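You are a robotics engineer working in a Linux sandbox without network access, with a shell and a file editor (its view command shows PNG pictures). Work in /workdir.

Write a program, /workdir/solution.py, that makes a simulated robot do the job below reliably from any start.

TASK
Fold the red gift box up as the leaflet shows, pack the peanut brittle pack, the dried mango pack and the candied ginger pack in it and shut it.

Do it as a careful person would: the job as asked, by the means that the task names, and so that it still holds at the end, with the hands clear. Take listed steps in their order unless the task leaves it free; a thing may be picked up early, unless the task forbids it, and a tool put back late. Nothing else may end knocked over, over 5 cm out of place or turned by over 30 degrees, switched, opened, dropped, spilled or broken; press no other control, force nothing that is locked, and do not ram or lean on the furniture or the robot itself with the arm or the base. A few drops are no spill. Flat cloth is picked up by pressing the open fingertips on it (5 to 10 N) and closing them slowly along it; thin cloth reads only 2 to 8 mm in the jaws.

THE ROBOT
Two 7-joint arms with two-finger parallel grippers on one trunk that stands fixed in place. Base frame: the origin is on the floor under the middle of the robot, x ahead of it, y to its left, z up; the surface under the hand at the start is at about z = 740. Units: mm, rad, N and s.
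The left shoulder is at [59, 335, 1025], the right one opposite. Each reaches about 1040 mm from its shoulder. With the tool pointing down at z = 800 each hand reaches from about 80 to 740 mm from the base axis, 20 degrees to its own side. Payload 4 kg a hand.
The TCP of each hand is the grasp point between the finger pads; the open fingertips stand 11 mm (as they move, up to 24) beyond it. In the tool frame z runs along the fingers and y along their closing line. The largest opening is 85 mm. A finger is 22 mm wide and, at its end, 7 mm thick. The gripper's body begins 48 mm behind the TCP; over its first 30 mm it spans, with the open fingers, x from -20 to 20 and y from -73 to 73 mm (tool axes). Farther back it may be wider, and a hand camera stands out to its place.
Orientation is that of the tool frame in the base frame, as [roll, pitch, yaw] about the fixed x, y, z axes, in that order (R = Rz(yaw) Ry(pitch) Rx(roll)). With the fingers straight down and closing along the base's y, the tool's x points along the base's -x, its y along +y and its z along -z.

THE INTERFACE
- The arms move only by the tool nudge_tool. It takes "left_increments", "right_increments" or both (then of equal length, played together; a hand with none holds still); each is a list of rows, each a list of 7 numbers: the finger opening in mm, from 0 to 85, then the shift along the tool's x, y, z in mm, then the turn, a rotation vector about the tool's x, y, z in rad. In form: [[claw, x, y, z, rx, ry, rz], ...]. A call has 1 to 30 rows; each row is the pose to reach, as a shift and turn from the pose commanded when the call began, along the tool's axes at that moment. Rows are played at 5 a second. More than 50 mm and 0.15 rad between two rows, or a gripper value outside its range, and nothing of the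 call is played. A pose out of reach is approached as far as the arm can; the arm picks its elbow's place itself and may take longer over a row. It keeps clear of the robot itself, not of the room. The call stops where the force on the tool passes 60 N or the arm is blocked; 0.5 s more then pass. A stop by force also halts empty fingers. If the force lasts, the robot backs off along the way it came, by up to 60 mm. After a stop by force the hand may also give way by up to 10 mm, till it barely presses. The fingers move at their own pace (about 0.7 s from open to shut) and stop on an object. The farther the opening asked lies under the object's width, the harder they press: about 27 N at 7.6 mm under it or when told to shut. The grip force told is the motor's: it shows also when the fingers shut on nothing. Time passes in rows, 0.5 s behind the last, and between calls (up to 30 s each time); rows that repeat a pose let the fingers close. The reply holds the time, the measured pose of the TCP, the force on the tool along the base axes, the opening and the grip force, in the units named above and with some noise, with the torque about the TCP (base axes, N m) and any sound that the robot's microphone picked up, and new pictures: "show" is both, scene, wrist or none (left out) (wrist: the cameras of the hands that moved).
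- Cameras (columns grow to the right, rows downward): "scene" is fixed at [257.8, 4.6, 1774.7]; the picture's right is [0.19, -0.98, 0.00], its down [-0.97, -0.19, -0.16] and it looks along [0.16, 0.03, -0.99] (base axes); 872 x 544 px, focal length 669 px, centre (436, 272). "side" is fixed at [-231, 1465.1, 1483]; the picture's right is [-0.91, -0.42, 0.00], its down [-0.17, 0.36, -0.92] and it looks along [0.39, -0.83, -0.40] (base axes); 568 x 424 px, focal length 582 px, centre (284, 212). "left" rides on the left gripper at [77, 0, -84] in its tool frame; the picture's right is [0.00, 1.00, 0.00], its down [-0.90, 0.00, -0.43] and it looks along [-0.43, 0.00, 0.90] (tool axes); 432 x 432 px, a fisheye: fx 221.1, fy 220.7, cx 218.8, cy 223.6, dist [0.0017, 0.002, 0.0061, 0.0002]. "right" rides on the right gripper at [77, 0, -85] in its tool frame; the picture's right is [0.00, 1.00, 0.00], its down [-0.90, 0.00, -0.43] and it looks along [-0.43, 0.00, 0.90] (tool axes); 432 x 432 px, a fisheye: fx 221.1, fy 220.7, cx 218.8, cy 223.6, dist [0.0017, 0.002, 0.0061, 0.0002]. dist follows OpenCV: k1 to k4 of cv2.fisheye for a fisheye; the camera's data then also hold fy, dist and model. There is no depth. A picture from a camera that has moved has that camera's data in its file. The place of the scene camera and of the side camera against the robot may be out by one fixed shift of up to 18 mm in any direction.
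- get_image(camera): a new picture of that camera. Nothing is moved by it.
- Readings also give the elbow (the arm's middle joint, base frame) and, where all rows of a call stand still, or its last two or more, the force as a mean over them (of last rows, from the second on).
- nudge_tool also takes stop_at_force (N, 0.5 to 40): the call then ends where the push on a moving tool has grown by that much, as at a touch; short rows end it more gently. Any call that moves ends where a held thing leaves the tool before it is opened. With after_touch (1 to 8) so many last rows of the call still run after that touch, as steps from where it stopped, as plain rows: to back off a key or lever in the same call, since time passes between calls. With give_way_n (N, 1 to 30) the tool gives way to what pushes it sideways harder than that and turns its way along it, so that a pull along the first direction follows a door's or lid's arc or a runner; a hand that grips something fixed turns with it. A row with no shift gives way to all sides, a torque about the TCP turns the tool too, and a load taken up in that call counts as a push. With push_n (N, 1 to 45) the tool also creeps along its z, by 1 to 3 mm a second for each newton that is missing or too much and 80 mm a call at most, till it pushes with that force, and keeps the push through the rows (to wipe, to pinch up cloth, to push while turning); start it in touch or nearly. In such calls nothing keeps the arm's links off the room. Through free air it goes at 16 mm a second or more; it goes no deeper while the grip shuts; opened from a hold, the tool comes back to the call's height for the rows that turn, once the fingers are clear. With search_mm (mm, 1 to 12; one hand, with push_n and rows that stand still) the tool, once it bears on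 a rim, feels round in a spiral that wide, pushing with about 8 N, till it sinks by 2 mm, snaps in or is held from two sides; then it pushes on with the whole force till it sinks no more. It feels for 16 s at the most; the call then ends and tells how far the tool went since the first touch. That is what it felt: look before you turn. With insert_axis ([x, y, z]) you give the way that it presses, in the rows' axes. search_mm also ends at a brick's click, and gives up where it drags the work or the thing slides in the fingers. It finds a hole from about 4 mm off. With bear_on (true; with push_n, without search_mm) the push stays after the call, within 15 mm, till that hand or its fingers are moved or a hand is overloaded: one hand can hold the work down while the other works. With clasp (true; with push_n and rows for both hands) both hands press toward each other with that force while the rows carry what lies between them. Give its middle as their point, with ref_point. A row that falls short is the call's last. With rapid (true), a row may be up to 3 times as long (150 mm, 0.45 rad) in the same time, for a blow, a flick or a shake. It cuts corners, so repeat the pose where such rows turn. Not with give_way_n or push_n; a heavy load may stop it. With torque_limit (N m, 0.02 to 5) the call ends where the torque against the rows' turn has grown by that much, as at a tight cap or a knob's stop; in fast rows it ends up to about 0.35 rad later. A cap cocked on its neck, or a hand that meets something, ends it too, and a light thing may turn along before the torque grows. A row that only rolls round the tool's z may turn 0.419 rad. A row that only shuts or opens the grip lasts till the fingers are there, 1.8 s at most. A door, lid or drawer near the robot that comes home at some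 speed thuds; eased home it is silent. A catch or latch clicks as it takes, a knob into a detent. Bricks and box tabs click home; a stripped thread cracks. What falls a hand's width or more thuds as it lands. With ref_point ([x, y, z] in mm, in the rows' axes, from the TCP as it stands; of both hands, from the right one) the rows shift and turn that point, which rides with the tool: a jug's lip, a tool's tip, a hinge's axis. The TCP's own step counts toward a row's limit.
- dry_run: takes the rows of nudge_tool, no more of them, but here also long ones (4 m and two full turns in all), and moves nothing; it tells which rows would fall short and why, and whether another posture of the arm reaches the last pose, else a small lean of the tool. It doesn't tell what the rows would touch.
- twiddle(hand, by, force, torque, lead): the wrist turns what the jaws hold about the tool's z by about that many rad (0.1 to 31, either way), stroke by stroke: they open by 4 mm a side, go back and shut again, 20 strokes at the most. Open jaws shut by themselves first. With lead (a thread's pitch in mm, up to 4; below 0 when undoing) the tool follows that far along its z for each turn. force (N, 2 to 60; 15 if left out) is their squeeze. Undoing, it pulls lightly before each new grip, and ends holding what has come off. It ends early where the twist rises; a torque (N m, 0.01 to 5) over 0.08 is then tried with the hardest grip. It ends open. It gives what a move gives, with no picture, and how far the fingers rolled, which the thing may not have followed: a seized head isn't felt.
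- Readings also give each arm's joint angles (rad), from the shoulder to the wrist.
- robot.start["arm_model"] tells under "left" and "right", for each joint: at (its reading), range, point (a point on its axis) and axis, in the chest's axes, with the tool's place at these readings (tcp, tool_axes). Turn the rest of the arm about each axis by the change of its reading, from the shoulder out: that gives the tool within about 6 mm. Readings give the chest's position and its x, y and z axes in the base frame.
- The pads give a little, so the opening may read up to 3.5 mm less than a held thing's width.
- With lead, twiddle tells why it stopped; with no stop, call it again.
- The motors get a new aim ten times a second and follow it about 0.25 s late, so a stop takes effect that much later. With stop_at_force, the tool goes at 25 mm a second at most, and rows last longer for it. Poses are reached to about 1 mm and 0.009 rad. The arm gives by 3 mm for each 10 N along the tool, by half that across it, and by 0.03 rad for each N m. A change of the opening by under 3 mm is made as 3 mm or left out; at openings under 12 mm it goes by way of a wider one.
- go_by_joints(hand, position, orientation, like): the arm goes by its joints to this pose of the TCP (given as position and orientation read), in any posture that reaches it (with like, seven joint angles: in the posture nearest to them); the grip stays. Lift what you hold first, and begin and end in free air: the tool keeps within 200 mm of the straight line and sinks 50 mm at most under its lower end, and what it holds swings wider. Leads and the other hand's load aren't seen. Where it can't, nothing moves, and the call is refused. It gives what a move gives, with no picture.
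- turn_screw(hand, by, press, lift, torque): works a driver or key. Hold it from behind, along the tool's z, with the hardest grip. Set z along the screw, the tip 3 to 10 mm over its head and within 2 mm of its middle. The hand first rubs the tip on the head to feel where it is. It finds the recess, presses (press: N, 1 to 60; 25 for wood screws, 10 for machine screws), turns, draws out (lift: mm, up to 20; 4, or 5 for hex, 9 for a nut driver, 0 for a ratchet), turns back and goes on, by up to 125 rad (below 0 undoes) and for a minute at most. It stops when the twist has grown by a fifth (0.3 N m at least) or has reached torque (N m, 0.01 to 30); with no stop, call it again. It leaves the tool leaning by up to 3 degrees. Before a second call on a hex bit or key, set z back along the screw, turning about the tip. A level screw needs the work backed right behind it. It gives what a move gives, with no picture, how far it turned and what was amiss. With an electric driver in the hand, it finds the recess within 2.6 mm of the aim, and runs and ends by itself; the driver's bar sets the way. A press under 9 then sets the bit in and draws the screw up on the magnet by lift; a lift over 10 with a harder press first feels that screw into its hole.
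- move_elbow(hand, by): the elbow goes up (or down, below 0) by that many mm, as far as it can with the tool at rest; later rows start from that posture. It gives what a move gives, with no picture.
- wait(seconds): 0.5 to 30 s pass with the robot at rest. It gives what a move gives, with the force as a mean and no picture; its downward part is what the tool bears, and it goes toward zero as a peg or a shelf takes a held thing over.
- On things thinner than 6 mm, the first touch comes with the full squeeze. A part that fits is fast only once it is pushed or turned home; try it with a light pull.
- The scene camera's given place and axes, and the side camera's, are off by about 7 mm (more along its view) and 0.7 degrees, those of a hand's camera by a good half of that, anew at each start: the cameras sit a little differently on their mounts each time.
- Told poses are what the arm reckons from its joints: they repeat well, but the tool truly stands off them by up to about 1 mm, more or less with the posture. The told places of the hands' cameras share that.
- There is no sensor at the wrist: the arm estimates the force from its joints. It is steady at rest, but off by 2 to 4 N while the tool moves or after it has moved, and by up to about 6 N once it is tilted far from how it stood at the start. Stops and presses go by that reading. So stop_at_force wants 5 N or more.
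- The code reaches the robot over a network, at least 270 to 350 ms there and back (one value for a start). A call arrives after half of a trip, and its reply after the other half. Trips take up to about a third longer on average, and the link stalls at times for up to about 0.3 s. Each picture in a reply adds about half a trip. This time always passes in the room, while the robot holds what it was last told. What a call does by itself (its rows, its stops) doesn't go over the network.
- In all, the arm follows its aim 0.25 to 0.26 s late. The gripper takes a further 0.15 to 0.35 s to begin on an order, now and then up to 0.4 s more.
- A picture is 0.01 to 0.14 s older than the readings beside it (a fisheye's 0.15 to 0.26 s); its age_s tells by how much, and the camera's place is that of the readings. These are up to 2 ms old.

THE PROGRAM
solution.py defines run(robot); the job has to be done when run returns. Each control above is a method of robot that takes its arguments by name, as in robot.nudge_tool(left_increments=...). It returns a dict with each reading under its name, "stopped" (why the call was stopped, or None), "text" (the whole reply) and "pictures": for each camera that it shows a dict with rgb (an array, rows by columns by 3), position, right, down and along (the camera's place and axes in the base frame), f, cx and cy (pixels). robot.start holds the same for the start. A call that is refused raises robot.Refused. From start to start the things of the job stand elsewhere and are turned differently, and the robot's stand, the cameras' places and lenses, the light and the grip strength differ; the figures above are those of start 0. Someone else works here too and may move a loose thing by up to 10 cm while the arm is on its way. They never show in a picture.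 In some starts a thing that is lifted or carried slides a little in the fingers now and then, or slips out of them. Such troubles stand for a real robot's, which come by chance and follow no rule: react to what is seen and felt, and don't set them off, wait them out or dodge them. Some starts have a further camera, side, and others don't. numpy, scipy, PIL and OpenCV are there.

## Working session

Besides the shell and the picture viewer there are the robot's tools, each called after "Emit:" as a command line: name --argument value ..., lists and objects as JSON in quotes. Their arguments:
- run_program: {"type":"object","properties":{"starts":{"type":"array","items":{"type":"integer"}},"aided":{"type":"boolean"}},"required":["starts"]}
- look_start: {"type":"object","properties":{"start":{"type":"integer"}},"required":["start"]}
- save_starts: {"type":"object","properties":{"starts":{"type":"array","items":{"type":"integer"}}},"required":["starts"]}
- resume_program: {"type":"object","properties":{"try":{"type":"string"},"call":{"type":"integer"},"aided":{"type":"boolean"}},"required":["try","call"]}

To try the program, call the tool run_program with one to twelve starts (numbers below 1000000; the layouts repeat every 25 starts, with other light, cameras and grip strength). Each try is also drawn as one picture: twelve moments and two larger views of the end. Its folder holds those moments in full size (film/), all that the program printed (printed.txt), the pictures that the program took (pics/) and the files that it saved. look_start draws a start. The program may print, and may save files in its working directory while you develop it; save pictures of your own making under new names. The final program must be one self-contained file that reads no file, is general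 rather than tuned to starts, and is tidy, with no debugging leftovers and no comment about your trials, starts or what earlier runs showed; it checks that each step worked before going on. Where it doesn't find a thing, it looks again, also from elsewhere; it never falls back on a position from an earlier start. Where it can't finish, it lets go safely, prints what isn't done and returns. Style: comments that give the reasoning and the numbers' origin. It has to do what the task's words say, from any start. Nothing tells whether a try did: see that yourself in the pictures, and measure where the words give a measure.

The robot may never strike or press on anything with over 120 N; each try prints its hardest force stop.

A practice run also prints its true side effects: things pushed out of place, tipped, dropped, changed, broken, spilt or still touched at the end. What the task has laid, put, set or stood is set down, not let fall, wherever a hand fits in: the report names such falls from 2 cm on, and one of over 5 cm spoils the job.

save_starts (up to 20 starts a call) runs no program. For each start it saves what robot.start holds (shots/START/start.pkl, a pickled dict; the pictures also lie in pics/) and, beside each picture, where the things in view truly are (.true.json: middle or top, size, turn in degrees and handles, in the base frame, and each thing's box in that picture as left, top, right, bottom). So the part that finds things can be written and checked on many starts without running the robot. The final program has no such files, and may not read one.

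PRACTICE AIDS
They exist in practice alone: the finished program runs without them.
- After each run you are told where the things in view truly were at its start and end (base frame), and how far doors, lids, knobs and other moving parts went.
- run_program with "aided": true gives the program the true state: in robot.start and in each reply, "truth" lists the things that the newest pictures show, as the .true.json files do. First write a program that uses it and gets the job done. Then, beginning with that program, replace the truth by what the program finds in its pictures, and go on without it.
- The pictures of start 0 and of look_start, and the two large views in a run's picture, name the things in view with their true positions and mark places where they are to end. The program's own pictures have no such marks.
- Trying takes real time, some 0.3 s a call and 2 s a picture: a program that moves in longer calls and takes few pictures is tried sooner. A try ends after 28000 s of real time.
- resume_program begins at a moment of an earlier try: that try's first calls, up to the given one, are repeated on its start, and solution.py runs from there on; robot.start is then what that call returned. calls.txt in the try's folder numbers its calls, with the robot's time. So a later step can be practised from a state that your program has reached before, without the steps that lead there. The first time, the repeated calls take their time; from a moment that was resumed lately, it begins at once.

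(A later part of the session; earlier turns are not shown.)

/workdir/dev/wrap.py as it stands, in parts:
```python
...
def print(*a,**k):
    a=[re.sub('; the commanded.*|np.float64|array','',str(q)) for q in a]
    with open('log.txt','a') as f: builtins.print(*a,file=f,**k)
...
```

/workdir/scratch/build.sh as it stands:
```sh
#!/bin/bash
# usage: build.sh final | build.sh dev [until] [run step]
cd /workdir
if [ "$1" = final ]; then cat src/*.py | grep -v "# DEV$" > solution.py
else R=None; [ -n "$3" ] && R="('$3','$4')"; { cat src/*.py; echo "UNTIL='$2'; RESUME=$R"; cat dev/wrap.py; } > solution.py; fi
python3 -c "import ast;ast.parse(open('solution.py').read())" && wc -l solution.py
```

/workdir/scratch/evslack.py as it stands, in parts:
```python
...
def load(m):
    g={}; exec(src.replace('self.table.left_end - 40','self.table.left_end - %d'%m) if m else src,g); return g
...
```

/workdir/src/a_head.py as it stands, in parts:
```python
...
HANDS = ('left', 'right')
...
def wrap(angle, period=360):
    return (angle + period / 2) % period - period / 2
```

```bash
cd /workdir && cat src/d_packs.py src/h_pack.py
```

```text
def grid(xs, ys, z):
    return np.stack([*np.meshgrid(xs, ys, indexing='ij'), np.full((len(xs), len(ys)), z)], -1)


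class TableMap:
    """How far each spot of the table is from its edges and from the things that stand on it."""
    CELL, XS, YS = 3, np.arange(100, 900, 3), np.arange(-700, 900, 3)

    def __init__(self, views, blank):
        cells = grid(self.XS, self.YS, TABLE)
        green = np.any([view.sample(view.green, cells) > 0.5 for view in views], axis=0).astype(np.uint8)
        under = np.zeros_like(green)
        for face in blank.to_room(folded(blank.angles)):
            cv2.fillConvexPoly(under, self.index(face)[:, ::-1].copy(), 1)
        under = cv2.dilate(under, np.ones((5, 5)))
        _, parts = cv2.connectedComponents(cv2.morphologyEx(green | under, cv2.MORPH_OPEN, np.ones((5, 5))))
        free = parts == parts[tuple(self.index(blank.pose))]
        # The blank may overhang the near edge, so that edge is continued straight from where it shows.
        first = free.argmax(0)
        shows = free.any(0) & (under[first, np.arange(len(first))] == 0)
        line = least_squares(lambda p: np.polyval(p, self.YS[shows]) - self.XS[first[shows]],
                             [0, np.median(self.XS[first[shows]])], loss='cauchy', f_scale=3).x
        self.yaw = -np.degrees(np.arctan(line[0]))
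        free &= cells[..., 0] > np.polyval(line, cells[..., 1]) - self.CELL / 2
        free = cv2.morphologyEx(free.astype(np.uint8), cv2.MORPH_CLOSE, np.ones((3, 3)))
        self.left_end = np.median([self.YS[np.nonzero(row)[0][-1]] for row in free if row.any()])
        inward, outward = (cv2.distanceTransform(m, cv2.DIST_L2, 5) for m in (free, 1 - free))
        self.room = (inward - outward) * self.CELL

    def index(self, points):
        cell = np.round((points[..., :2] - [self.XS[0], self.YS[0]]) / self.CELL).astype(np.int32)
        return np.clip(cell, 0, [len(self.XS) - 1, len(self.YS) - 1]).astype(np.int32)

    def clearance(self, points):
        cell = self.index(points)
        return self.room[cell[..., 0], cell[..., 1]]


def within(values, half):
    """1 inside +-half and 0 outside, with an edge about as soft as the pictures' edges."""
    return np.clip((half - np.abs(values)) / 2.5 + 0.5, 0, 1)


class Pack:
    """A pack, known by its white label. top: the middle of its top face; axes: length, width, up."""
    LENGTH, WIDTH, HEIGHT = 105, 42, 20
    FACE = grid(np.arange(-58, 58.1, 2), np.arange(-26, 26.1, 1), 0)

    def __init__(self, top, yaw, tilt=(0, 0)):
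        self.top, self.yaw, self.tilt = np.array(top, float), yaw, np.array(tilt, float)
        self.score = self.paleness = 0

    @property
    def axes(self):
        return turn(UP, self.yaw) @ turn([*self.tilt, 0], 1)

    @classmethod
    def outline(cls, points, eye):
        """Which points of the top's plane show the pack, its sides included, to an eye in the pack's frame."""
        hits = [points + (points - eye) * depth / eye[2] for depth in np.linspace(0, cls.HEIGHT, 5)]
        return np.max([within(hit[..., 0], cls.LENGTH / 2) * within(hit[..., 1], cls.WIDTH / 2) for hit in hits], axis=0)

    @classmethod
    def parts(cls, points, eye=np.array([0, 0, 1e6])):
        """The wrapper, the label (55 long) and its two red stripes."""
        label = within(points[..., 0], 27.5) * within(points[..., 1], cls.WIDTH / 2)
        return cls.outline(points, eye), label, label * within(np.abs(points[..., 1]) - 17.3, 1.6)

    def image(self, view):
        return view.rgb

    def explain(self, view):
        """The colours of the ground and of each part that match the view best, and what they leave over."""
        axes = self.axes
        seen = view.sample(self.image(view), self.FACE @ axes.T + self.top).reshape(self.FACE[..., 0].size, -1)
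        parts = [part.ravel() for part in self.parts(self.FACE, (view.picture['position'] - self.top) @ axes)]
        parts = np.array([np.ones(len(seen)), *parts]).T
        steps = np.linalg.lstsq(parts, seen, rcond=None)[0]
        grain = 6 * np.sqrt(seen.size)                # so that a plain area counts as unexplained
        left_over = np.r_[(seen - parts @ steps).ravel(), grain]
        return steps.cumsum(0), left_over / np.hypot(np.linalg.norm(seen - seen.mean(0)), grain)

    def misfit(self, views):
        return np.concatenate([self.explain(view)[1] for view in views])

    def looks_right(self, views):
        ground, wrapper, label, stripes = np.log(np.maximum(self.explain(views[-1])[0], 0) + 8)
        self.paleness = wrapper[1] - label[1]
        white = np.ptp(label) < 0.45 and label[0] > label[1] - 0.11 and label[2] > ground[2] + 0.15
        yellow = wrapper[0] - wrapper[2] > label[0] - label[2] and wrapper[0] > label[0] - 0.6
        return white and yellow and stripes[0] - stripes[1] > label[0] - label[1] + 0.04 and stripes[0] > label[0] - 0.6

    def fitted(self, views):
        """A copy that matches the views best. Its score is the correlation, or 0 if the colours are wrong."""
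        def moved(change):
            change = change - 10                      # counting from 10 gives the solver a scale
            return type(self)(self.top + change[:3], self.yaw + change[3], self.tilt + change[4:])

        def residuals(change):
            # Most packs lie flat, so a tilt has to be borne out by the pictures.
            return np.r_[moved(change).misfit(views), 0.015 * moved(change).tilt]

        pack = moved(least_squares(residuals, np.full(6, 10.0), diff_step=0.04, ftol=1e-3, max_nfev=25).x)
        if pack.looks_right(views):
            pack.score = np.sqrt(max(1 - (pack.misfit(views) ** 2).sum() / len(views), 0))
        return pack

    def refitted(self, views):
        """A stripe can be matched to the wrong edge, which spoils the height. So the fit is begun anew along
        the last view's line of sight: on the table, on the board (8 thick) and on another pack."""
        sight = self.top - views[-1].picture['position']
        guesses = [type(self)(self.top + sight * (TABLE + self.HEIGHT + rise - self.top[2]) / sight[2], self.yaw)
                   for rise in (2, 8, 25)]
        return max((guess.fitted(views) for guess in [self, *guesses]), key=lambda pack: pack.score)


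class UpsideDown(Pack):
    """A pack that has slipped and fallen so that it shows no label. It is known by its outline."""
    FACE = grid(np.arange(-64, 64.1, 2), np.arange(-40, 40.1, 2), 0)

    @classmethod
    def parts(cls, points, eye):
        return [cls.outline(points, eye)]

    def image(self, view):
        return cv2.blur(view.wrapper * np.float32(255), (3, 3))

    def looks_right(self, views):
        return all(self.explain(view)[0][1] > 180 for view in views)


class OnEdge(UpsideDown):
    """A pack that has fallen on one of its long sides. So it still fits under the lid."""
    WIDTH, HEIGHT = 20, 42


def find_packs(views):
    """All packs that the last view shows; the other views serve to tell how high they lie."""
    view, cell = views[-1], 2.0
    below = on_plane(view, np.array([[0, -0.2, 0.98]]), TABLE)[0]
    span = min(1.3 * (view.picture['position'][2] - TABLE), 360)
    cells = grid(*(np.arange(c - span, c + span, cell) for c in below[:2]), TABLE + 26)
    plan = view.sample(view.rgb[..., 2], cells)       # the labels stand out most in blue
    patch = grid(*[np.arange(-56, 57, cell)] * 2, 0)
    yaws, scores = np.arange(-90, 90, 7.5), []
    for yaw in yaws:
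        points = patch @ turn(UP, yaw)
        mask = ((np.abs(points[..., 0]) < 50) & (np.abs(points[..., 1]) < 28)).astype(np.float32)
        wanted = np.tensordot([0.45, 0.55, -0.45], Pack.parts(points), 1).astype(np.float32)
        wanted = mask * (wanted - wanted[mask > 0].mean())
        mean, square, product = (cv2.filter2D(image, -1, kernel / mask.sum()) for image, kernel in
                                 ((plan, mask), (plan ** 2, mask), (plan, wanted / wanted[mask > 0].std())))
        scores.append(product / np.sqrt(np.maximum(square - mean ** 2, 0) + 100))     # 100: ignore plain areas
    best, which, packs = np.max(scores, axis=0), np.argmax(scores, axis=0), []
    for _ in range(8):
        at = np.unravel_index(best.argmax(), best.shape)
        if best[at] < 0.45:
            break
        best[np.linalg.norm(cells - cells[at], axis=2) < 30] = 0
        # Along the line of sight the pack may lie on the table, on the board or on another pack.
        sight, yaw = cells[at] - view.picture['position'], yaws[which[at]]
        guesses = [Pack(cells[at] + sight * rise / sight[2] + turn(UP, yaw) @ [shift, 0, 0], yaw)
                   for rise in range(-6, 37, 6) for shift in (-20, 0, 20)]
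        pack = min(guesses, key=lambda guess: (guess.misfit(views) ** 2).sum()).fitted(views)
        if pack.score > 0.45:
            pack = pack.refitted(views)
        if pack.score > 0.6 and 10 < pack.top[2] - TABLE < 90:
            packs.append(pack)
    kept = []
    for pack in sorted(packs, key=lambda pack: -pack.score):
        if not any((np.abs((pack.top - other.top) @ other.axes) < [70, 32, 16]).all() for other in kept):
            kept.append(pack)                         # two packs cannot take up the same room
    return kept


def find_tumbled(views, allowed, known):
    """A pack without a label, in a list of one or none. allowed(points): where it may be; known: the other packs."""
    below = on_plane(views[-1], np.array([[0, -0.2, 0.98]]), TABLE)[0]
    cells = grid(*(np.arange(c - 250, c + 250, 2.0) for c in below[:2]), TABLE + 15)
    plan = np.min([view.sample(view.wrapper, cells) for view in views], axis=0) * allowed(cells)
    for pack in known:
        plan *= (np.abs((cells - pack.top) @ pack.axes)[..., :2] > [Pack.LENGTH / 2 + 6, Pack.WIDTH / 2 + 6]).any(-1)
    # Opening by 14 mm takes away the card's cut edges.
    count, parts, stats, _ = cv2.connectedComponentsWithStats(
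        cv2.morphologyEx((plan > 0.5).astype(np.uint8), cv2.MORPH_OPEN, np.ones((7, 7))))
    fits = []
    for part in range(1, count):
        points = cells[parts == part][:, :2]
        if 250 < len(points) < 2000:                  # at 4 mm2 a cell, its faces cover 525 and 1100
            length = np.linalg.svd(points - points.mean(0), full_matrices=False)[2][0]
            fits += [kind([*points.mean(0), TABLE + kind.HEIGHT + 2], np.degrees(np.arctan2(*length[::-1]))).fitted(views)
                     for kind in (OnEdge, UpsideDown)]
    fits = [fit for fit in fits if fit.score > 0.6 and -8 < fit.top[2] - fit.HEIGHT - TABLE < 32]
    return sorted(fits, key=lambda fit: -fit.score)[:1]


def find_board(*views):
    """The middle of the packs as they lie together on their board, or None. Look-alikes stand alone."""
    packs = find_packs(views)
    groups = [[other for other in packs if np.linalg.norm(other.top - pack.top) < 175
               and abs(wrap(other.yaw - pack.yaw, 180)) < 25] for pack in packs]
    group = max(groups, key=lambda group: sum(pack.score for pack in group), default=[])
    return np.mean([pack.top for pack in group], axis=0) if len(group) > 1 else None


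class Packing(Folding):
    """Sets the packs side by side into the open box, with the right hand."""
    CARRY = 61                    # a carried pack's underside: just over the walls, so that it cannot fall far
    ROW = -7                      # the packs' y: 10 from the back ears and 11 from where the flap swings in
    DEPTH = 14                    # how far down a pack's sides the fingertips go
    SQUEEZE = 3                   # so much under its width holds a pack well and does not crush it
    load = None                   # the pack that the right hand has closed on

    def views_over(self, hand, spot):
        """Two views from 110 mm apart, which tell how high a pack lies."""
        views = []
        for side in (55, -55):
            self.arms.move(hand, [np.array([spot[0] - 77, spot[1] + side, 930, 0, 0, 0, 60])] * 2)
            views.append(self.arms.view(hand))
        return views

    def left_away(self):
        away = np.array([self.box.pose[0] - 80, self.box.pose[1] + 290, 930, 0, 0, 0, 60])
        if np.abs(self.arms.aim['left'] - away).max() > 5:
            self.arms.move('left', [away])

    def lies_well(self, pack):
        """Whether a pack lies flat and square in the box, clear of where the flap comes down."""
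        x, y, z = self.box.from_room(pack.top)
        return z < pack.HEIGHT + 12 and abs(wrap(pack.yaw - self.box.pose[2] - 90, 180)) < 10 and abs(x) < 70 and y < self.ROW + 12

    def in_box(self, points):
        return np.abs(self.box.from_room(points)[..., :2]).max(-1) < 115

    def take_stock(self):
        """Returns the x of the packs that are in place, and the others with the views that show them."""
        arms, middle = self.arms, self.box.to_room((0, 0, 0))
        board = middle + [0, -470, 0] if self.board is None else self.board
        arms.lift_off(TABLE + 105)
        arms.move('right', [np.array([board[0] - 77, board[1] + 55, 930, 0, 0, 0, 60])])
        views = self.views_over('left', middle)
        self.look(views=views)
        inside = [pack for pack in find_packs(views) if self.in_box(pack.top)]
        inside += find_tumbled(views, self.in_box, inside)[:3 - len(inside)]
        placed = sorted(self.box.from_room(pack.top)[0] for pack in inside if self.lies_well(pack))
        loose, searched = [(pack, views) for pack in inside if not self.lies_well(pack)], []
        if loose:                                     # it takes up room that another pack would need
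            return placed, loose
        # A pack that has slipped lies somewhere between the board and the box.
        for spot in (board, (board + middle) / 2, board + [-60, -110, 0], board + [50, 0, 0]):
            if len(placed + loose) >= 3:
                break
            self.left_away()
            searched.append(self.views_over('right', spot))
            loose += [(pack, searched[-1]) for pack in find_packs(searched[-1])
                      if (np.linalg.norm(pack.top - board) < 200 or self.table.clearance(pack.top) > 0)
                      and all(np.linalg.norm(pack.top - other.top) > 17 for other in inside + [p for p, _ in loose])]
        if not loose:                                 # then the missing one shows no label
            loose = [(pack, views) for views in searched for pack in
                     find_tumbled(views, lambda points: (self.table.clearance(points) > 0) & ~self.in_box(points), [])]
            return placed, sorted(loose, key=lambda found: -found[0].score)[:1]
        return placed, sorted(loose, key=lambda found: -found[0].score)[:3 - len(placed)]

    def make_place(self, placed, pack):
        """The x for the next pack. The wings come down at 80 to 88 from the middle, so the packs should lie
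        within 55 of it. The jaws need 18 beside a pack as they open; so the box is filled from one side,
        and the gap that the jaws have left is closed by a push."""
        if len(placed) == 2 and placed[1] - placed[0] > 106:
            return np.mean(placed)
        side = 1 if sum(placed) >= 0 else -1
        if placed:
            last, wanted = min(side * x for x in placed), (46, 9)[len(placed) - 1]
            if last < wanted - 5:
                def finger(x, z):                     # at the height of a pack's top its back is 14 from its middle
                    return self.at((side * (x - 14), self.ROW, z), 90 * self.box.mirror, (side * 6, 0))

                behind = max(last - Pack.WIDTH / 2 - 6, -60)
                self.arms.move('left', [finger(behind, 110), finger(behind, 34), finger(behind, 34)])
                self.arms.move('left', [finger(behind, 10)], stop_at_force=10)
                end = finger(wanted - Pack.WIDTH / 2, 10)
                self.arms.move('left', [end, end, finger(wanted - 30, 12), finger(wanted - 30, 110)], step=12)
        # A pack on its edge stays near the others, so that it would still clear the wing if it fell over.
        return side * (46, -14, -30 if isinstance(pack, OnEdge) else -53)[len(placed)]

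    def grip_pose(self, top, heading, lean, opening, roll=0):
        """The pose that holds a pack by its long sides. The hand leans along the pack; roll tips the pack
        itself about its length, toward the box frame's x."""
        axes = turn(self.box.axes[:, 0] @ [[0, 1, 0], [-1, 0, 0], [0, 0, 0]], roll)
        return tip_pose(top - axes @ [0, 0, self.DEPTH], heading, along(heading) * lean + self.box.axes[:2, 0] * roll, opening)

    def choose_grip(self, pack, x):
        """Headings at the pack and in the box, and the lean, with which the arm reaches both."""
        def merit(grip):
            start, end, lean = grip
            wrists = [top + 320 * np.r_[along(heading) * sin(lean), cos(lean)] + [0, 0, rise]
                      for top, heading in ((pack.top, start), (self.box.to_room((x, 0, 23)), end)) for rise in (0, 60)]
            return min(spare_reach('right', np.array(wrists)).min(), 35) - abs(lean) / 3 - abs(end - start) / 90

        def headings(yaw):                            # the right wrist rolls from -140 to 210
            return [h for h in wrap(yaw, 180) + np.array([-180, 0, 180]) if -125 < h < 150]

        return max(((start, end, lean) for start in headings(pack.yaw) for end in headings(self.box.pose[2] + 90)
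                    for lean in (0, 12, -12, 22, -22)), key=merit)

    def holds_pack(self):
        return abs(self.arms.reply['right_opening'] - self.load.WIDTH) < self.SQUEEZE - 0.5

    def pick(self, pack, views, heading, lean):
        """Takes a last look from right above, then grips the pack. Returns it as it was seen then."""
        arms, wide = self.arms, pack.WIDTH + 14
        above = self.grip_pose(pack.top + [0, 0, 70], heading, lean, wide)
        arms.move('right', [raised(above, 60), above, above])
        seen = pack.refitted([*views, arms.view('right')])
        if seen.score < 0.6 or np.linalg.norm(seen.top - pack.top) > 14:
            raise Upset('the pack is not where it was seen')
        heading += wrap(seen.yaw - heading, 180)
        arms.move('right', [self.grip_pose(seen.top + [0, 0, 25], heading, lean, wide)] * 2, step=25)
        arms.move('right', [self.grip_pose(seen.top, heading, lean, wide)], stop_at_force=10)
        self.load = seen
        arms.move('right', [self.grip_pose(seen.top, heading, lean, pack.WIDTH - self.SQUEEZE)] * 5)
        if not self.holds_pack():
            raise Upset('the pack is not in the fingers')
        return seen, heading

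    def carry(self, pack, start, x, end, lean):
        """Straight to the box, over the flap and the wings, which are lower than the walls, and down into it."""
        arms, height, yaw, grip = self.arms, self.CARRY + pack.HEIGHT, self.box.pose[2], pack.WIDTH - self.SQUEEZE
        # Next to a side the hand leans inward, or its knuckle would meet the wall.
        roll = -np.sign(x) * np.clip(abs(x) - 41, 0, 12)
        first = np.r_[pack.top[:2], max(TABLE + height, pack.top[2] + 25)]
        last = self.box.to_room((x, self.ROW, height + abs(roll) / 3))
        way = [self.grip_pose(first + (last - first) * part, start + (end - start) * part, lean, grip, roll * part ** 2)
               for part in np.linspace(0, 1, 9)]
        arms.move('right', way[:1], step=15, carrying=True)
        arms.move('right', way[1:] + way[-1:], step=40, carrying=True)
        if not self.holds_pack():
            raise Upset('the pack has slipped out')
        # The pack may have slid in the fingers on the way, and the box may have been moved.
        views = [arms.view(hand) for hand in HANDS]
        seen = type(pack)(last, end, [roll * np.sign(self.box.axes[:2, 0] @ along(end - 90)), 0]).fitted(views[1:])
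        slid = np.clip((seen.top - last)[:2] @ along(end), -25, 25) * (seen.score > 0.55)
        dbg('slid %.2f' % seen.score, seen.top - last, seen.tilt)  # DEV
        self.look(views=views)
        end += self.box.pose[2] - yaw

        def over(z):
            return self.grip_pose(self.box.to_room((x, self.ROW, z)) - np.r_[slid * along(end), 0], end, lean, grip, roll)

        arms.move('right', [over(last[2] - TABLE)], carrying=True)
        try:
            arms.move('right', [over(2 * SKIN + pack.HEIGHT + 21 * sin(abs(roll)) + 1)], carrying=True, stop_at_force=8)
        except Upset as upset:                        # it has touched down early, or slipped
            print(f'setting a pack down: {upset}')
        pose = arms.aim['right']
        let_go, self.load = np.r_[pose[:6], pack.WIDTH + 5], None
        out = let_go - np.r_[attitude(pose[3], pose[4:6])[:, 2] * 65, 0, 0, 0, 0]
        arms.move('right', [let_go] * 5 + [out], step=15)

    def pack(self):
        for _ in range(10):
            try:
                self.make_room(25)
                placed, loose = self.take_stock()
                dbg('placed', np.array(placed), [(self.box.from_room(p.top).round(), round(p.score, 2)) for p, _ in loose])  # DEV
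                if len(placed) >= 3:
                    print('placed', np.array(placed))  # DEV
                    return
                if not loose:
                    raise Upset('no pack was found')
                # A pack that lies on top of another goes first. Else they are taken as the task names them:
                # the peanut brittle lies farthest from the ginger, which has the palest wrapper.
                palest = max((pack for pack, _ in loose), key=lambda pack: pack.paleness)
                pack, views = max(loose, key=lambda found: (found[0].top[2] > TABLE + 38,
                                                            np.linalg.norm(found[0].top - palest.top)))
                x = self.make_place(placed, pack)
                self.left_away()
                start, end, lean = self.choose_grip(pack, x)
                pack, start = self.pick(pack, views, start, lean)
                self.carry(pack, start, x, end, lean)
            except Upset as upset:
                print(f'packing: {upset}')
                self.put_down()
        raise Failed('packing')

    def put_down(self):
        """After an upset: whatever the right hand holds is lowered till it touches, and let go."""
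        if self.load:
            arms = self.arms
            pose = np.r_[arms.measured('right')[:6], arms.aim['right'][6]]
            if self.holds_pack():
                with suppress(Upset):                 # the touch ends the move
                    arms.move('right', [raised(pose, TABLE + self.load.HEIGHT + 6 - pose[2])], carrying=True, stop_at_force=8)
            wide, self.load = self.load.WIDTH + 10, None
            arms.move('right', [np.r_[arms.aim['right'][:6], wide]] * 4)
```

```bash
cd /workdir && cat dev/wrap.py; cat runs/044_start18/cks.txt; cat scratch/last.sh; ls runs/044_start18; tail -70 runs/044_start18/log.txt | cut -c1-260
```

```text
# ================= dev wrapper =================
import builtins, os, pickle, time, traceback
np.set_printoptions(precision=1, suppress=True, linewidth=170)
def print(*a,**k):
    a=[re.sub('; the commanded.*|np.float64|array','',str(q)) for q in a]
    with open('log.txt','a') as f: builtins.print(*a,file=f,**k)
def dbg(*a):
    with open('dbg.txt','a') as f: builtins.print(*a,file=f)
SHORT={'far':'F','near':'N','side':'s','front':'f','back':'b','ear':'e','wall':'w','lid':'L','wing':'wg','flap':'fl','top':'t','inner':'i'}
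def short(n): return ''.join(SHORT.get(w,w) for w in n.split())
class Spy:
    def __init__(s,robot):
        s.r=robot; s.start=robot.start; s.Refused=robot.Refused; s.n=0; s.fresh={}; s.pics=[]; s.looks=[]; s.elbow=(0,''); s.clock=robot.start['clock']
    def __getattr__(s,name):
        f=getattr(s.r,name)
        def g(**k):
            r=f(**k); s.n+=1; s.clock=r.get('clock',s.clock)
            if r.get('pictures'):
                for t in r.get('truth',[]) or []: s.fresh[t['name'].replace('red gift box ','')]=t
                for c,p in r['pictures'].items(): s.pics.append(dict(n=s.n,cam=c,pic={**p,'rgb':cv2.imencode('.png',p['rgb'])[1]},truth=r.get('truth')))
            extra=[l for l in r['text'].split('\n') if l.startswith('heard') or 'out of reach' in l or 'leant' in l]
            who=[q.name for q in traceback.extract_stack() if q.name not in ('g','go','move','act','<lambda>')][-1]
            if 'left_elbow' in r: s.elbow=max(s.elbow,(r['left_elbow'][1],who))
            if extra: print('  TEXT c%d'%s.n,who,re.sub('approached as far as the arm can: row \\d+ |\\(1 is at the shoulder\\)','',' | '.join(extra))[:110])
            if r.get('stopped'):
                print('  STOP c%d'%s.n,who,r['stopped'][15:75])
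                if 'held thing' not in r['stopped']: dbg('STOP c%d'%s.n,r['text'])
            return r
        return g
def true_state(job):
    T=job.arms.robot.fresh; m=job.box.mirror; ang={}
    for k,t in T.items():
        if 'now' in t:
            n=k.replace('lid wing','wing').replace('lid flap','flap').replace('left','far' if m>0 else 'near').replace('right','near' if m>0 else 'far')
            ang[n]=t['now']
    pts=[]
    for n,p in (('left side',(91.5*m,0)),('right side',(-91.5*m,0)),('front wall',(0,74.1)),('back wall',(0,-74.1))):
        if n in T and 'pivot' in T[n]: pts.append((p,job.box.from_room(T[n]['pivot'])[:2]))
    e=None
    if len(pts)>=3:
        A=np.array([p[0] for p in pts],float); Bq=np.array([p[1] for p in pts],float); a=A-A.mean(0); q=Bq-Bq.mean(0)
        e=np.r_[Bq.mean(0)-A.mean(0),np.degrees(np.arctan2((a[:,0]*q[:,1]-a[:,1]*q[:,0]).sum(),(a*q).sum()))]
    elif 'red gift box' in T: e=job.box.from_room(T['red gift box']['centre'])[:2]
    return e,ang
_look=Workplace.look
def look(s,*o,**k):
    spy=s.arms.robot; V=k.get('views')
    if not V: spy.fresh={}; V=[s.arms.view(h) for h in HANDS]
    before=s.box.copy(); spy.looks.append(dict(n=spy.n,pose=before.pose,mirror=before.mirror,angles=before.angles,outcomes=o))
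    try: moved=_look(s,*o,views=V)
    except Upset: print('  LOOK FAILED c%d'%spy.n); raise
    e,ang=true_state(s); said=s.__dict__.setdefault('said',{}); out=[]
    for n in CREASES:
        a=s.box.angles[n]; t=ang.get(n)
        if abs(a-said.get(n,(0,0))[0])>6 or (t is not None and abs(t-said.get(n,(0,0))[1])>4):
            said[n]=(a,a if t is None else t); out.append('%s=%.0f'%(short(n),a)+('' if t is None else '/%.0f'%t))
    c=s.box.cost(V); line=' c%d t%.0f cost%.2f mv%.0f'%(spy.n,spy.clock,c,moved)+('' if e is None else ' e'+','.join('%.1f'%v for v in e))+' '+' '.join(out)
    dbg(line)
    if o or c>0.12 or moved>5 or (e is not None and np.abs(e).max()>2.5): print(line)
    return moved
Workplace.look=look
def peek(s,tag,hand=None):
    spy=s.arms.robot; spy.fresh={}
    for h in HANDS: spy.get_image(camera=h)
    e,ang=true_state(s); said=s.__dict__.setdefault('peeked',{}); out=[]
    for n,t in ang.items():
        if abs(t-said.get(n,0))>1.5: said[n]=t; out.append('%s=%.0f'%(short(n),t))
    print('  .',tag,'c%d'%spy.n,'e',e,'tilt',spy.fresh.get('red gift box',{}).get('tilt'),*[('F',(s.arms.force(h)@s.box.axes).round().astype(int).tolist(),s.lag(h).round().astype(int).tolist()) for h in ([hand] if hand else (s.front,s.back))],' '.join(out))
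Workplace.peek=peek
def checkpoint(job,name):
    spy=job.arms.robot
    st={k:v for k,v in job.__dict__.items() if k not in ('arms','box','table')}
    pickle.dump(dict(n=spy.n,st=st,box=job.box and (job.box.pose,job.box.mirror,job.box.angles),table=job.table and job.table.__dict__,aim=job.arms.aim,mounts=job.arms.mounts),open('ck_%s.pkl'%name,'wb'))
    with open('cks.txt','a') as f: builtins.print(name,spy.n,'t%.0f'%spy.clock,file=f)
_slide=Workplace.slide
def slide(s,change): print(' slide',s.box.pose,change,'slack %.0f'%s.slack(s.box.pose[None,:2],s.box.pose[2])[0]); _slide(s,change)
Workplace.slide=slide
def jump(job,run,call):
    """state after the look that ended at this call of that run"""
    no=re.search(r'start(\d+)',os.getcwd()).group(1); D=pickle.load(open('/workdir/runs/%s_start%s/data.pkl'%(run,no),'rb'))
    L=[l for l in D['looks'] if l['n']>call][0]; job.box=Box(*L['pose'],L['mirror'],L['angles']); job.arms.robot.n=call
    for h in HANDS: job.arms.aim[h][3]=job.box.pose[2]; job.arms.aim[h]=job.arms.measured(h); job.arms.aim[h][6]=0
def run(robot):
    spy=Spy(robot); job=Job(spy); steps=job.steps(); names=[f.__name__ for f in steps]; k=0
    if RESUME:
        no=re.search(r'start(\d+)',os.getcwd()).group(1)
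        d=pickle.load(open('/workdir/runs/%s_start%s/ck_%s.pkl'%(RESUME[0],no,RESUME[1]),'rb')); k=names.index(RESUME[1])
        job.__dict__.update(d['st']); job.box=Box(*d['box'][0],d['box'][1],d['box'][2]); job.table=TableMap.__new__(TableMap); job.table.__dict__.update(d['table'])
        job.arms.aim,job.arms.mounts,spy.n=d['aim'],d['mounts'],d['n']
        job.table.__dict__.setdefault('left_end',790)
    try:
        if 'experiment' in globals(): k=names.index(experiment(job))
        for f in steps[k:]:
            checkpoint(job,f.__name__)
            if f.__name__==UNTIL: break
            f()
            if f.__name__=='survey': print('box',job.box.pose,job.box.mirror,'board',job.board,'e',true_state(job)[0],'slack %.0f'%job.slack(job.box.pose[None,:2],job.box.pose[2])[0])
        else: print('DONE')
    except Exception as ex:
        print('FAILED',repr(ex)[:200]) if isinstance(ex,(Failed,Upset)) else print(traceback.format_exc()[-700:])
    print('end c%d t%.0f'%(spy.n,spy.clock),'elbow',spy.elbow,'end',job.table and job.table.left_end)
    pickle.dump(dict(pics=spy.pics,mounts=job.arms.mounts,looks=getattr(spy,'looks',[])),open('data.pkl','wb'))
survey 0 t0
fold_sides 15 t34
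fold_ears 70 t152
fold_front_wall 112 t236
fold_wings 175 t344
fold_flap 233 t442
pack 255 t487
close_box 334 t653
#!/bin/bash
n=$(ls /workdir/runs | tail -1 | cut -d_ -f1); for d in /workdir/runs/${n}_*; do echo "# $d"; grep -v -E "${2:-^$}" $d/log.txt | cut -c1-170 | awk '/out of reach/{if(++k>3)next}1' | head -${1:-40}; done
calls.txt
ck_close_box.pkl
ck_fold_ears.pkl
ck_fold_flap.pkl
ck_fold_front_wall.pkl
ck_fold_sides.pkl
ck_fold_wings.pkl
ck_pack.pkl
ck_survey.pkl
cks.txt
data.pkl
dbg.txt
film
film.png
log.txt
pics
printed.txt
solution.py
  TEXT c357 stand_back right hand out of reach, (row 1: joint 1 at its end ; short by 18.0 mm and 0.035 rad)
  TEXT c358 stand_back right hand out of reach, (row 1: joint 1 at its end ; short by 36.0 mm and 0.052 rad)
 c361 t695 cost0.01 mv5 e0.6,-0.9 bw=23/26 fl=33/37
  TEXT c362 refold_flap left hand out of reach, (row 6: joint 1 at its end ; short by 30.0 mm and 0.017 rad)
  TEXT c363 refold_flap left hand out of reach, (row 1: joint 1 at its end ; short by 35.0 mm and 0.017 rad)
  TEXT c364 refold_flap left hand out of reach, (row 1: joint 1 at its end ; short by 35.0 mm and 0.017 rad)
  TEXT c365 refold_flap left hand out of reach, (row 1: joint 1 at its end ; short by 35.0 mm and 0.017 rad)
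  TEXT c366 refold_flap left hand out of reach, (row 1: joint 1 at its end ; short by 36.0 mm and 0.017 rad)
  TEXT c367 refold_flap left hand out of reach, (row 1: joint 1 at its end ; short by 35.0 mm and 0.017 rad)
  TEXT c368 refold_flap left hand out of reach, (row 1: joint 1 at its end ; short by 36.0 mm and 0.017 rad)
  TEXT c369 refold_flap left hand out of reach, (row 1: joint 1 at its end ; short by 35.0 mm and 0.017 rad)
  TEXT c370 refold_flap left hand out of reach, (row 1: joint 1 at its end ; short by 35.0 mm and 0.017 rad)
folding the flap again: the way is out of reach
  TEXT c371 stand_back right hand out of reach, (row 11: joint 1 at its end ; short by 7.0 mm and 0.0 rad)
  TEXT c372 stand_back right hand out of reach, (row 1: joint 1 at its end ; short by 6.0 mm and 0.0 rad)
 c374 t714 cost0.01 mv1 e0.0,-0.6 
  TEXT c375 refold_flap left hand out of reach, (row 6: joint 1 at its end ; short by 31.0 mm and 0.017 rad)
  TEXT c376 refold_flap left hand out of reach, (row 1: joint 1 at its end ; short by 35.0 mm and 0.017 rad)
  TEXT c377 refold_flap left hand out of reach, (row 1: joint 1 at its end ; short by 35.0 mm and 0.017 rad)
  TEXT c378 refold_flap left hand out of reach, (row 1: joint 1 at its end ; short by 34.0 mm and 0.017 rad)
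  TEXT c379 refold_flap left hand out of reach, (row 1: joint 1 at its end ; short by 34.0 mm and 0.017 rad)
  TEXT c380 refold_flap left hand out of reach, (row 1: joint 1 at its end ; short by 34.0 mm and 0.017 rad)
  TEXT c381 refold_flap left hand out of reach, (row 1: joint 1 at its end ; short by 35.0 mm and 0.017 rad)
  TEXT c382 refold_flap left hand out of reach, (row 1: joint 1 at its end ; short by 34.0 mm and 0.017 rad)
  TEXT c383 refold_flap left hand out of reach, (row 1: joint 1 at its end ; short by 34.0 mm and 0.017 rad)
folding the flap again: the way is out of reach
  TEXT c384 stand_back right hand out of reach, (row 11: joint 1 at its end ; short by 8.0 mm and 0.0 rad)
  TEXT c385 stand_back right hand out of reach, (row 1: joint 1 at its end ; short by 6.0 mm and 0.0 rad)
 c387 t732 cost0.01 mv0 e-0.0,-0.7 
  TEXT c388 refold_flap left hand out of reach, (row 6: joint 1 at its end ; short by 31.0 mm and 0.017 rad)
  TEXT c389 refold_flap left hand out of reach, (row 1: joint 1 at its end ; short by 35.0 mm and 0.017 rad)
  TEXT c390 refold_flap left hand out of reach, (row 1: joint 1 at its end ; short by 36.0 mm and 0.017 rad)
  TEXT c391 refold_flap left hand out of reach, (row 1: joint 1 at its end ; short by 37.0 mm and 0.017 rad)
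  TEXT c392 refold_flap left hand out of reach, (row 1: joint 1 at its end ; short by 36.0 mm and 0.017 rad)
  TEXT c393 refold_flap left hand out of reach, (row 1: joint 1 at its end ; short by 36.0 mm and 0.017 rad)
  TEXT c394 refold_flap left hand out of reach, (row 1: joint 1 at its end ; short by 36.0 mm and 0.017 rad)
  TEXT c395 refold_flap left hand out of reach, (row 1: joint 1 at its end ; short by 36.0 mm and 0.017 rad)
  TEXT c396 refold_flap left hand out of reach, (row 1: joint 1 at its end ; short by 36.0 mm and 0.017 rad)
folding the flap again: the way is out of reach
  TEXT c397 stand_back right hand out of reach, (row 11: joint 1 at its end ; short by 8.0 mm and 0.0 rad)
  TEXT c398 stand_back right hand out of reach, (row 1: joint 1 at its end ; short by 7.0 mm and 0.017 rad)
 c400 t751 cost0.01 mv0 e0.2,-0.7 
  TEXT c401 refold_flap left hand out of reach, (row 6: joint 1 at its end ; short by 30.0 mm and 0.017 rad)
  TEXT c402 refold_flap left hand out of reach, (row 1: joint 1 at its end ; short by 35.0 mm and 0.017 rad)
  TEXT c403 refold_flap left hand out of reach, (row 1: joint 1 at its end ; short by 35.0 mm and 0.017 rad)
  TEXT c404 refold_flap left hand out of reach, (row 1: joint 1 at its end ; short by 35.0 mm and 0.017 rad)
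  TEXT c405 refold_flap left hand out of reach, (row 1: joint 1 at its end ; short by 35.0 mm and 0.017 rad)
  TEXT c406 refold_flap left hand out of reach, (row 1: joint 1 at its end ; short by 35.0 mm and 0.017 rad)
  TEXT c407 refold_flap left hand out of reach, (row 1: joint 1 at its end ; short by 35.0 mm and 0.017 rad)
  TEXT c408 refold_flap left hand out of reach, (row 1: joint 1 at its end ; short by 35.0 mm and 0.017 rad)
  TEXT c409 refold_flap left hand out of reach, (row 1: joint 1 at its end ; short by 35.0 mm and 0.017 rad)
folding the flap again: the way is out of reach
  TEXT c410 stand_back right hand out of reach, (row 11: joint 1 at its end ; short by 10.0 mm and 0.0 rad)
  TEXT c411 stand_back right hand out of reach, (row 1: joint 1 at its end ; short by 7.0 mm and 0.0 rad)
 c413 t768 cost0.01 mv0 e0.0,-0.5 
  TEXT c414 refold_flap left hand out of reach, (row 6: joint 1 at its end ; short by 29.0 mm and 0.017 rad)
  TEXT c415 refold_flap left hand out of reach, (row 1: joint 1 at its end ; short by 34.0 mm and 0.017 rad)
  TEXT c416 refold_flap left hand out of reach, (row 1: joint 1 at its end ; short by 35.0 mm and 0.017 rad)
  TEXT c417 refold_flap left hand out of reach, (row 1: joint 1 at its end ; short by 35.0 mm and 0.017 rad)
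  TEXT c418 refold_flap left hand out of reach, (row 1: joint 1 at its end ; short by 35.0 mm and 0.017 rad)
  TEXT c419 refold_flap left hand out of reach, (row 1: joint 1 at its end ; short by 35.0 mm and 0.017 rad)
  TEXT c420 refold_flap left hand out of reach, (row 1: joint 1 at its end ; short by 35.0 mm and 0.017 rad)
  TEXT c421 refold_flap left hand out of reach, (row 1: joint 1 at its end ; short by 35.0 mm and 0.017 rad)
  TEXT c422 refold_flap left hand out of reach, (row 1: joint 1 at its end ; short by 35.0 mm and 0.017 rad)
folding the flap again: the way is out of reach
  TEXT c423 stand_back right hand out of reach, (row 11: joint 1 at its end ; short by 9.0 mm and 0.0 rad)
  TEXT c424 stand_back right hand out of reach, (row 1: joint 1 at its end ; short by 7.0 mm and 0.0 rad)
 c426 t787 cost0.01 mv0 e0.2,-0.7 
FAILED Failed('folding the flap again')
end c426 t787 elbow (693.2, 'left_away') end 641.0
```

```bash
cd /workdir && head -5 runs/044_start18/calls.txt | cut -c1-400; sed -n 330,365p runs/044_start18/calls.txt | cut -c1-250; head -60 runs/044_start18/log.txt | cut -c1-200; python3 - <<'E'
import pickle,glob
f=glob.glob('shots/0/start.pkl') or glob.glob('shots/*/start.pkl')
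d=pickle.load(open(f[0],'rb'))
import pprint
pprint.pprint(d['arm_model'],width=200)
print(d.keys())
E
```

```text
1 1.3 s nudge_tool
2 10.0 s go_by_joints
3 19.8 s go_by_joints
4 20.8 s nudge_tool
5 21.2 s get_image
330 648.8 s nudge_tool
331 651.1 s nudge_tool
332 651.4 s get_image
333 653.4 s nudge_tool
334 653.8 s get_image
335 659.5 s nudge_tool
336 663.1 s move_elbow
337 666.0 s nudge_tool
338 666.4 s get_image
339 666.9 s get_image
340 668.4 s nudge_tool
341 669.9 s nudge_tool
342 671.1 s nudge_tool
343 671.5 s get_image
344 672.0 s get_image
345 675.1 s nudge_tool
346 678.6 s nudge_tool
347 679.7 s nudge_tool
348 680.7 s nudge_tool
349 681.8 s nudge_tool
350 682.8 s nudge_tool
351 683.9 s nudge_tool
352 684.9 s nudge_tool
353 685.9 s nudge_tool
354 687.1 s nudge_tool
355 690.3 s nudge_tool
356 691.6 s nudge_tool
357 692.7 s nudge_tool
358 693.7 s nudge_tool
359 694.8 s nudge_tool
360 695.1 s get_image
361 695.7 s get_image
362 699.0 s nudge_tool
363 700.1 s nudge_tool
364 701.5 s nudge_tool
365 702.5 s nudge_tool
box [388.1 186.7   0.6] 1 board [ 337.4 -303.9  768.8] e [1.2 0.3 0.1] slack -40
 slide [388.1 186.7   0.6] [-12.  -60.   -9.3] slack -40
 c26 t56 cost0.02 mv20 e1.2,0.3,-0.0 
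 c48 t105 cost0.02 mv5 e0.9,0.2,0.2 Fs=85 Ffe=-41/-41 Fbe=-42
 c70 t152 cost0.02 mv3 e0.8,0.3,-0.1 Ns=85/83 Nfe=-41/-42 Nbe=-42/-42
 c91 t194 cost0.02 mv0 e0.7,0.1,-0.1 Fbe=83/82 Nbe=85/83
 c112 t236 cost0.02 mv4 e0.9,0.5,0.0 Ffe=80/82 Ns=90/88 Nfe=83/82
  . pinched c131 e [ 0.4 -0.4 -0.4] tilt 0 ('F', [-2, 0, 1], [1, -1, -1]) iw=33 wt=4 Nbe=83 Fbe=82 fw=2 Ns=88 Fs=88 Nfe=82 Ffe=82
  . pulled c134 e [-0.1 -0.2 -0.1] tilt 1 ('F', [0, 4, -4], [0, 1, 0]) iw=20 wt=1 fw=80 Nfe=88 Ffe=88 Ns=86 Fs=86
 c140 t282 cost0.03 mv3 e0.9,1.0,-0.1 fw=40/41 iw=16/20
  . tight 18.0 c156 e [-0.1  0.5  1. ] tilt 0 ('F', [-2, -2, 5], [0, -3, 3]) Ffe=90 wt=39 iw=125 fw=90 Nfe=90
  TEXT c164 pinch heard: click, click
  . pressed 9.6 c166 e [-1.6  0.3 -0.2] tilt 0 ('F', [3, -1, 28], [3, 6, 20]) wt=80 iw=100 Ns=89 Fs=89
  . eased 14.3 c169 e [-1.6  0.3 -0.2] tilt 0 ('F', [2, 0, 27], [3, 6, 19]) wt=90 iw=90
 c175 t344 cost0.01 mv4 e0.9,-0.0,-0.4 fw=90/89 wt=84/89 iw=97/90 Fs=92 Ffe=90/90 Nfe=90/90
  . bent c193 e [0.3 2.2 0.1] tilt 0 ('F', [4, -2, 2], [0, -1, 1]) Fwg=166
  . at 100 c197 e [0.3 2.2 0.1] tilt 0 ('F', [1, -1, 0], [-1, 0, 0]) Fwg=106
  . let go c200 e [0.3 2.2 0.1] tilt 0 ('F', [0, -1, -1], [-1, 0, 0]) Fwg=96
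 c204 t393 cost0.01 mv3 e1.3,0.4,-0.2 Fwg=99/96
 c213 t405 cost0.03 mv1 e3.0,1.5,-0.3 
  . bent c222 e [2.4 1.1 0.1] tilt 0 ('F', [2, 1, 5], [0, 0, 2]) Nwg=164
  . at 100 c226 e [2.4 1.1 0.1] tilt 0 ('F', [2, 0, 0], [-1, 0, 0]) Nwg=101
  . let go c229 e [ 2.3  1.4 -0.1] tilt 0 ('F', [2, 0, -1], [-1, 0, 0]) Nwg=96
 c233 t442 cost0.02 mv4 e1.5,-0.1,-0.1 Nwg=97/96
 c255 t487 cost0.01 mv5 e1.4,-0.1,-0.3 fl=73/73
placed [-55.6   7.3  49.5]
  TEXT c346 raise_back_wall right hand out of reach, (row 13: joint 1 at its end ; short by 16.0 mm and 0.0 rad)
  TEXT c347 raise_back_wall right hand out of reach, (row 1: joint 1 at its end ; short by 17.0 mm and 0.0 rad)
  TEXT c348 raise_back_wall right hand out of reach, (row 1: joint 1 at its end ; short by 16.0 mm and 0.0 rad)
  TEXT c349 raise_back_wall right hand out of reach, (row 1: joint 1 at its end ; short by 16.0 mm and 0.017 rad)
  TEXT c350 raise_back_wall right hand out of reach, (row 1: joint 1 at its end ; short by 15.0 mm and 0.0 rad)
  TEXT c351 raise_back_wall right hand out of reach, (row 1: joint 1 at its end ; short by 15.0 mm and 0.017 rad)
  TEXT c352 raise_back_wall right hand out of reach, (row 1: joint 1 at its end ; short by 14.0 mm and 0.017 rad)
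  TEXT c353 raise_back_wall right hand out of reach, (row 1: joint 1 at its end ; short by 14.0 mm and 0.017 rad)
  TEXT c354 raise_back_wall right hand out of reach, (row 1: joint 1 at its end ; short by 13.0 mm and 0.017 rad)
raising the back wall: the way is out of reach
  TEXT c356 stand_back right hand out of reach, (row 2: joint 1 at its end ; short by 43.0 mm and 0.052 rad)
  TEXT c357 stand_back right hand out of reach, (row 1: joint 1 at its end ; short by 18.0 mm and 0.035 rad)
  TEXT c358 stand_back right hand out of reach, (row 1: joint 1 at its end ; short by 36.0 mm and 0.052 rad)
 c361 t695 cost0.01 mv5 e0.6,-0.9 bw=23/26 fl=33/37
  TEXT c362 refold_flap left hand out of reach, (row 6: joint 1 at its end ; short by 30.0 mm and 0.017 rad)
  TEXT c363 refold_flap left hand out of reach, (row 1: joint 1 at its end ; short by 35.0 mm and 0.017 rad)
  TEXT c364 refold_flap left hand out of reach, (row 1: joint 1 at its end ; short by 35.0 mm and 0.017 rad)
  TEXT c365 refold_flap left hand out of reach, (row 1: joint 1 at its end ; short by 35.0 mm and 0.017 rad)
  TEXT c366 refold_flap left hand out of reach, (row 1: joint 1 at its end ; short by 36.0 mm and 0.017 rad)
  TEXT c367 refold_flap left hand out of reach, (row 1: joint 1 at its end ; short by 35.0 mm and 0.017 rad)
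  TEXT c368 refold_flap left hand out of reach, (row 1: joint 1 at its end ; short by 36.0 mm and 0.017 rad)
  TEXT c369 refold_flap left hand out of reach, (row 1: joint 1 at its end ; short by 35.0 mm and 0.017 rad)
  TEXT c370 refold_flap left hand out of reach, (row 1: joint 1 at its end ; short by 35.0 mm and 0.017 rad)
folding the flap again: the way is out of reach
  TEXT c371 stand_back right hand out of reach, (row 11: joint 1 at its end ; short by 7.0 mm and 0.0 rad)
  TEXT c372 stand_back right hand out of reach, (row 1: joint 1 at its end ; short by 6.0 mm and 0.0 rad)
 c374 t714 cost0.01 mv1 e0.0,-0.6 
  TEXT c375 refold_flap left hand out of reach, (row 6: joint 1 at its end ; short by 31.0 mm and 0.017 rad)
  TEXT c376 refold_flap left hand out of reach, (row 1: joint 1 at its end ; short by 35.0 mm and 0.017 rad)
  TEXT c377 refold_flap left hand out of reach, (row 1: joint 1 at its end ; short by 35.0 mm and 0.017 rad)
  TEXT c378 refold_flap left hand out of reach, (row 1: joint 1 at its end ; short by 34.0 mm and 0.017 rad)
  TEXT c379 refold_flap left hand out of reach, (row 1: joint 1 at its end ; short by 34.0 mm and 0.017 rad)
  TEXT c380 refold_flap left hand out of reach, (row 1: joint 1 at its end ; short by 34.0 mm and 0.017 rad)
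  TEXT c381 refold_flap left hand out of reach, (row 1: joint 1 at its end ; short by 35.0 mm and 0.017 rad)
{'left': {'at': [-0.17453, 0.36617, -0.51854, 1.53868, 0.18431, 1.28526, 2.7756],
          'axis': [[0.0, 0.0, -1.0], [-0.1737, 0.9848, 0.0], [0.3526, 0.0622, 0.9337], [0.3048, 0.9357, -0.1774], [0.8956, -0.345, -0.2808], [0.359, 0.9333, -0.0016], [0.0003, -0.0018, -1.0]],
          'point': [[60.0, 330.0, -128.4], [59.1, 335.3, 0.0], [132.1, 354.7, 196.4], [204.4, 361.8, 394.0], [389.1, 283.9, 336.6], [483.9, 247.2, 306.9], [483.9, 246.7, 139.4]],
          'range': [[-3.05433, 3.05433], [-2.19911, 2.19911], [-3.05433, 3.05433], [0.03491, 2.53073], [-3.05433, 3.05433], [-2.04204, 2.04204], [-3.05433, 3.05433]],
          'slides': [False, False, False, False, False, False, False],
          'tcp': [483.9, 246.5, -2.6],
          'tool_axes': [[-1.0, 0.0013, -0.0003], [0.0013, 1.0, -0.0018], [0.0003, -0.0018, -1.0]]},
 'right': {'at': [0.02897, 0.5606, -0.62745, 1.29416, 0.32341, 1.38579, 2.49966],
           'axis': [[0.0, 0.0, 1.0], [-0.0289, 0.9996, 0.0], [-0.5315, -0.0154, -0.8469], [-0.5205, 0.7948, 0.3122], [-0.788, -0.5879, 0.1828], [-0.598, 0.8015, -0.0003], [-0.0011, -0.0004, 1.0]],
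           'point': [[60.0, -330.0, -128.4], [60.2, -335.4, 0.0], [172.2, -338.5, 178.2], [280.6, -330.2, 358.3], [441.6, -202.6, 322.2], [525.0, -140.2, 302.9], [525.0, -140.0, 135.4]],
           'range': [[-3.05433, 3.05433], [-2.19911, 2.19911], [-3.05433, 3.05433], [0.03491, 2.53073], [-3.05433, 3.05433], [-2.04204, 2.04204], [-3.05433, 3.05433]],
           'slides': [False, False, False, False, False, False, False],
           'tcp': [525.2, -139.9, -6.6],
           'tool_axes': [[-1.0, 0.001, -0.0011], [0.001, 1.0, 0.0004], [0.0011, 0.0004, -1.0]]}}
dict_keys(['stopped', 'text', 'clock', 'left_position', 'left_orientation', 'left_contact_force', 'left_wrist_torque', 'left_opening', 'left_grasp_force', 'left_joint angles', 'left_elbow', 'right_position', 'right_orientation', 'right_contact_force', 'right_wrist_torque', 'right_opening', 'right_grasp_force', 'right_joint angles', 'right_elbow', 'chest position', 'chest axes', 'pictures', 'arm_model'])
```

```bash
cd /workdir && python3 - <<'E'
import re
s=open('dev/wrap.py').read()
s=s.replace("            if 'left_elbow' in r:","""            if 'left_elbow' in r and name!='get_image':
                with open('joints.txt','a') as fj: builtins.print(s.n,who,*[(h[0],np.round(r[h+'_position']).astype(int).tolist(),np.round(r[h+'_joint angles'],1).tolist(),np.round(r[h+'_elbow']).astype(int).tolist()) for h in HANDS],file=fj)
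            if 'left_elbow' in r:""")
open('dev/wrap.py','w').write(s)
E
scratch/build.sh dev close_box 044 pack && python3 - <<'E'
import json,glob
for n in (18,23):
    f=sorted(glob.glob(f'/workdir/shots/{n}/pics/*scene*.true.json')+glob.glob(f'/workdir/shots/{n}/*scene*.true.json'))
    print(f[:1])
    d=json.load(open(f[0]))
    for t in (d if isinstance(d,list) else d.get('things',d)):
        if 'gift box ' in t['name']: continue
        print(n,{k:v for k,v in t.items() if k in('name','centre','top','size')})
E
```

```text
1496 solution.py
['/workdir/shots/18/pics/000_scene.true.json']
18 {'name': 'red gift box', 'centre': [389.0, 187.0, 741.0], 'size': [183.0, 148.0, 3.0]}
18 {'name': 'peanut brittle pack', 'centre': [263.0, -282.0, 758.0], 'size': [105.0, 42.0, 20.0]}
18 {'name': 'dried mango pack', 'centre': [337.0, -305.0, 758.0], 'size': [105.0, 42.0, 20.0]}
18 {'name': 'candied ginger pack', 'centre': [412.0, -327.0, 758.0], 'size': [105.0, 42.0, 20.0]}
18 {'name': 'yellow t-shirt', 'centre': [691.0, -417.0, 772.0]}
18 {'name': 'sweets board', 'centre': [337.0, -305.0, 744.0], 'size': [130.0, 220.0, 8.0]}
['/workdir/shots/23/pics/000_scene.true.json']
23 {'name': 'red gift box', 'centre': [348.0, 150.0, 741.0], 'size': [183.0, 148.0, 3.0]}
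23 {'name': 'peanut brittle pack', 'centre': [363.0, -212.0, 758.0], 'size': [105.0, 42.0, 20.0]}
23 {'name': 'dried mango pack', 'centre': [339.0, -286.0, 758.0], 'size': [105.0, 42.0, 20.0]}
23 {'name': 'candied ginger pack', 'centre': [314.0, -360.0, 758.0], 'size': [105.0, 42.0, 20.0]}
23 {'name': 'yellow t-shirt', 'centre': [691.0, -417.0, 772.0]}
```

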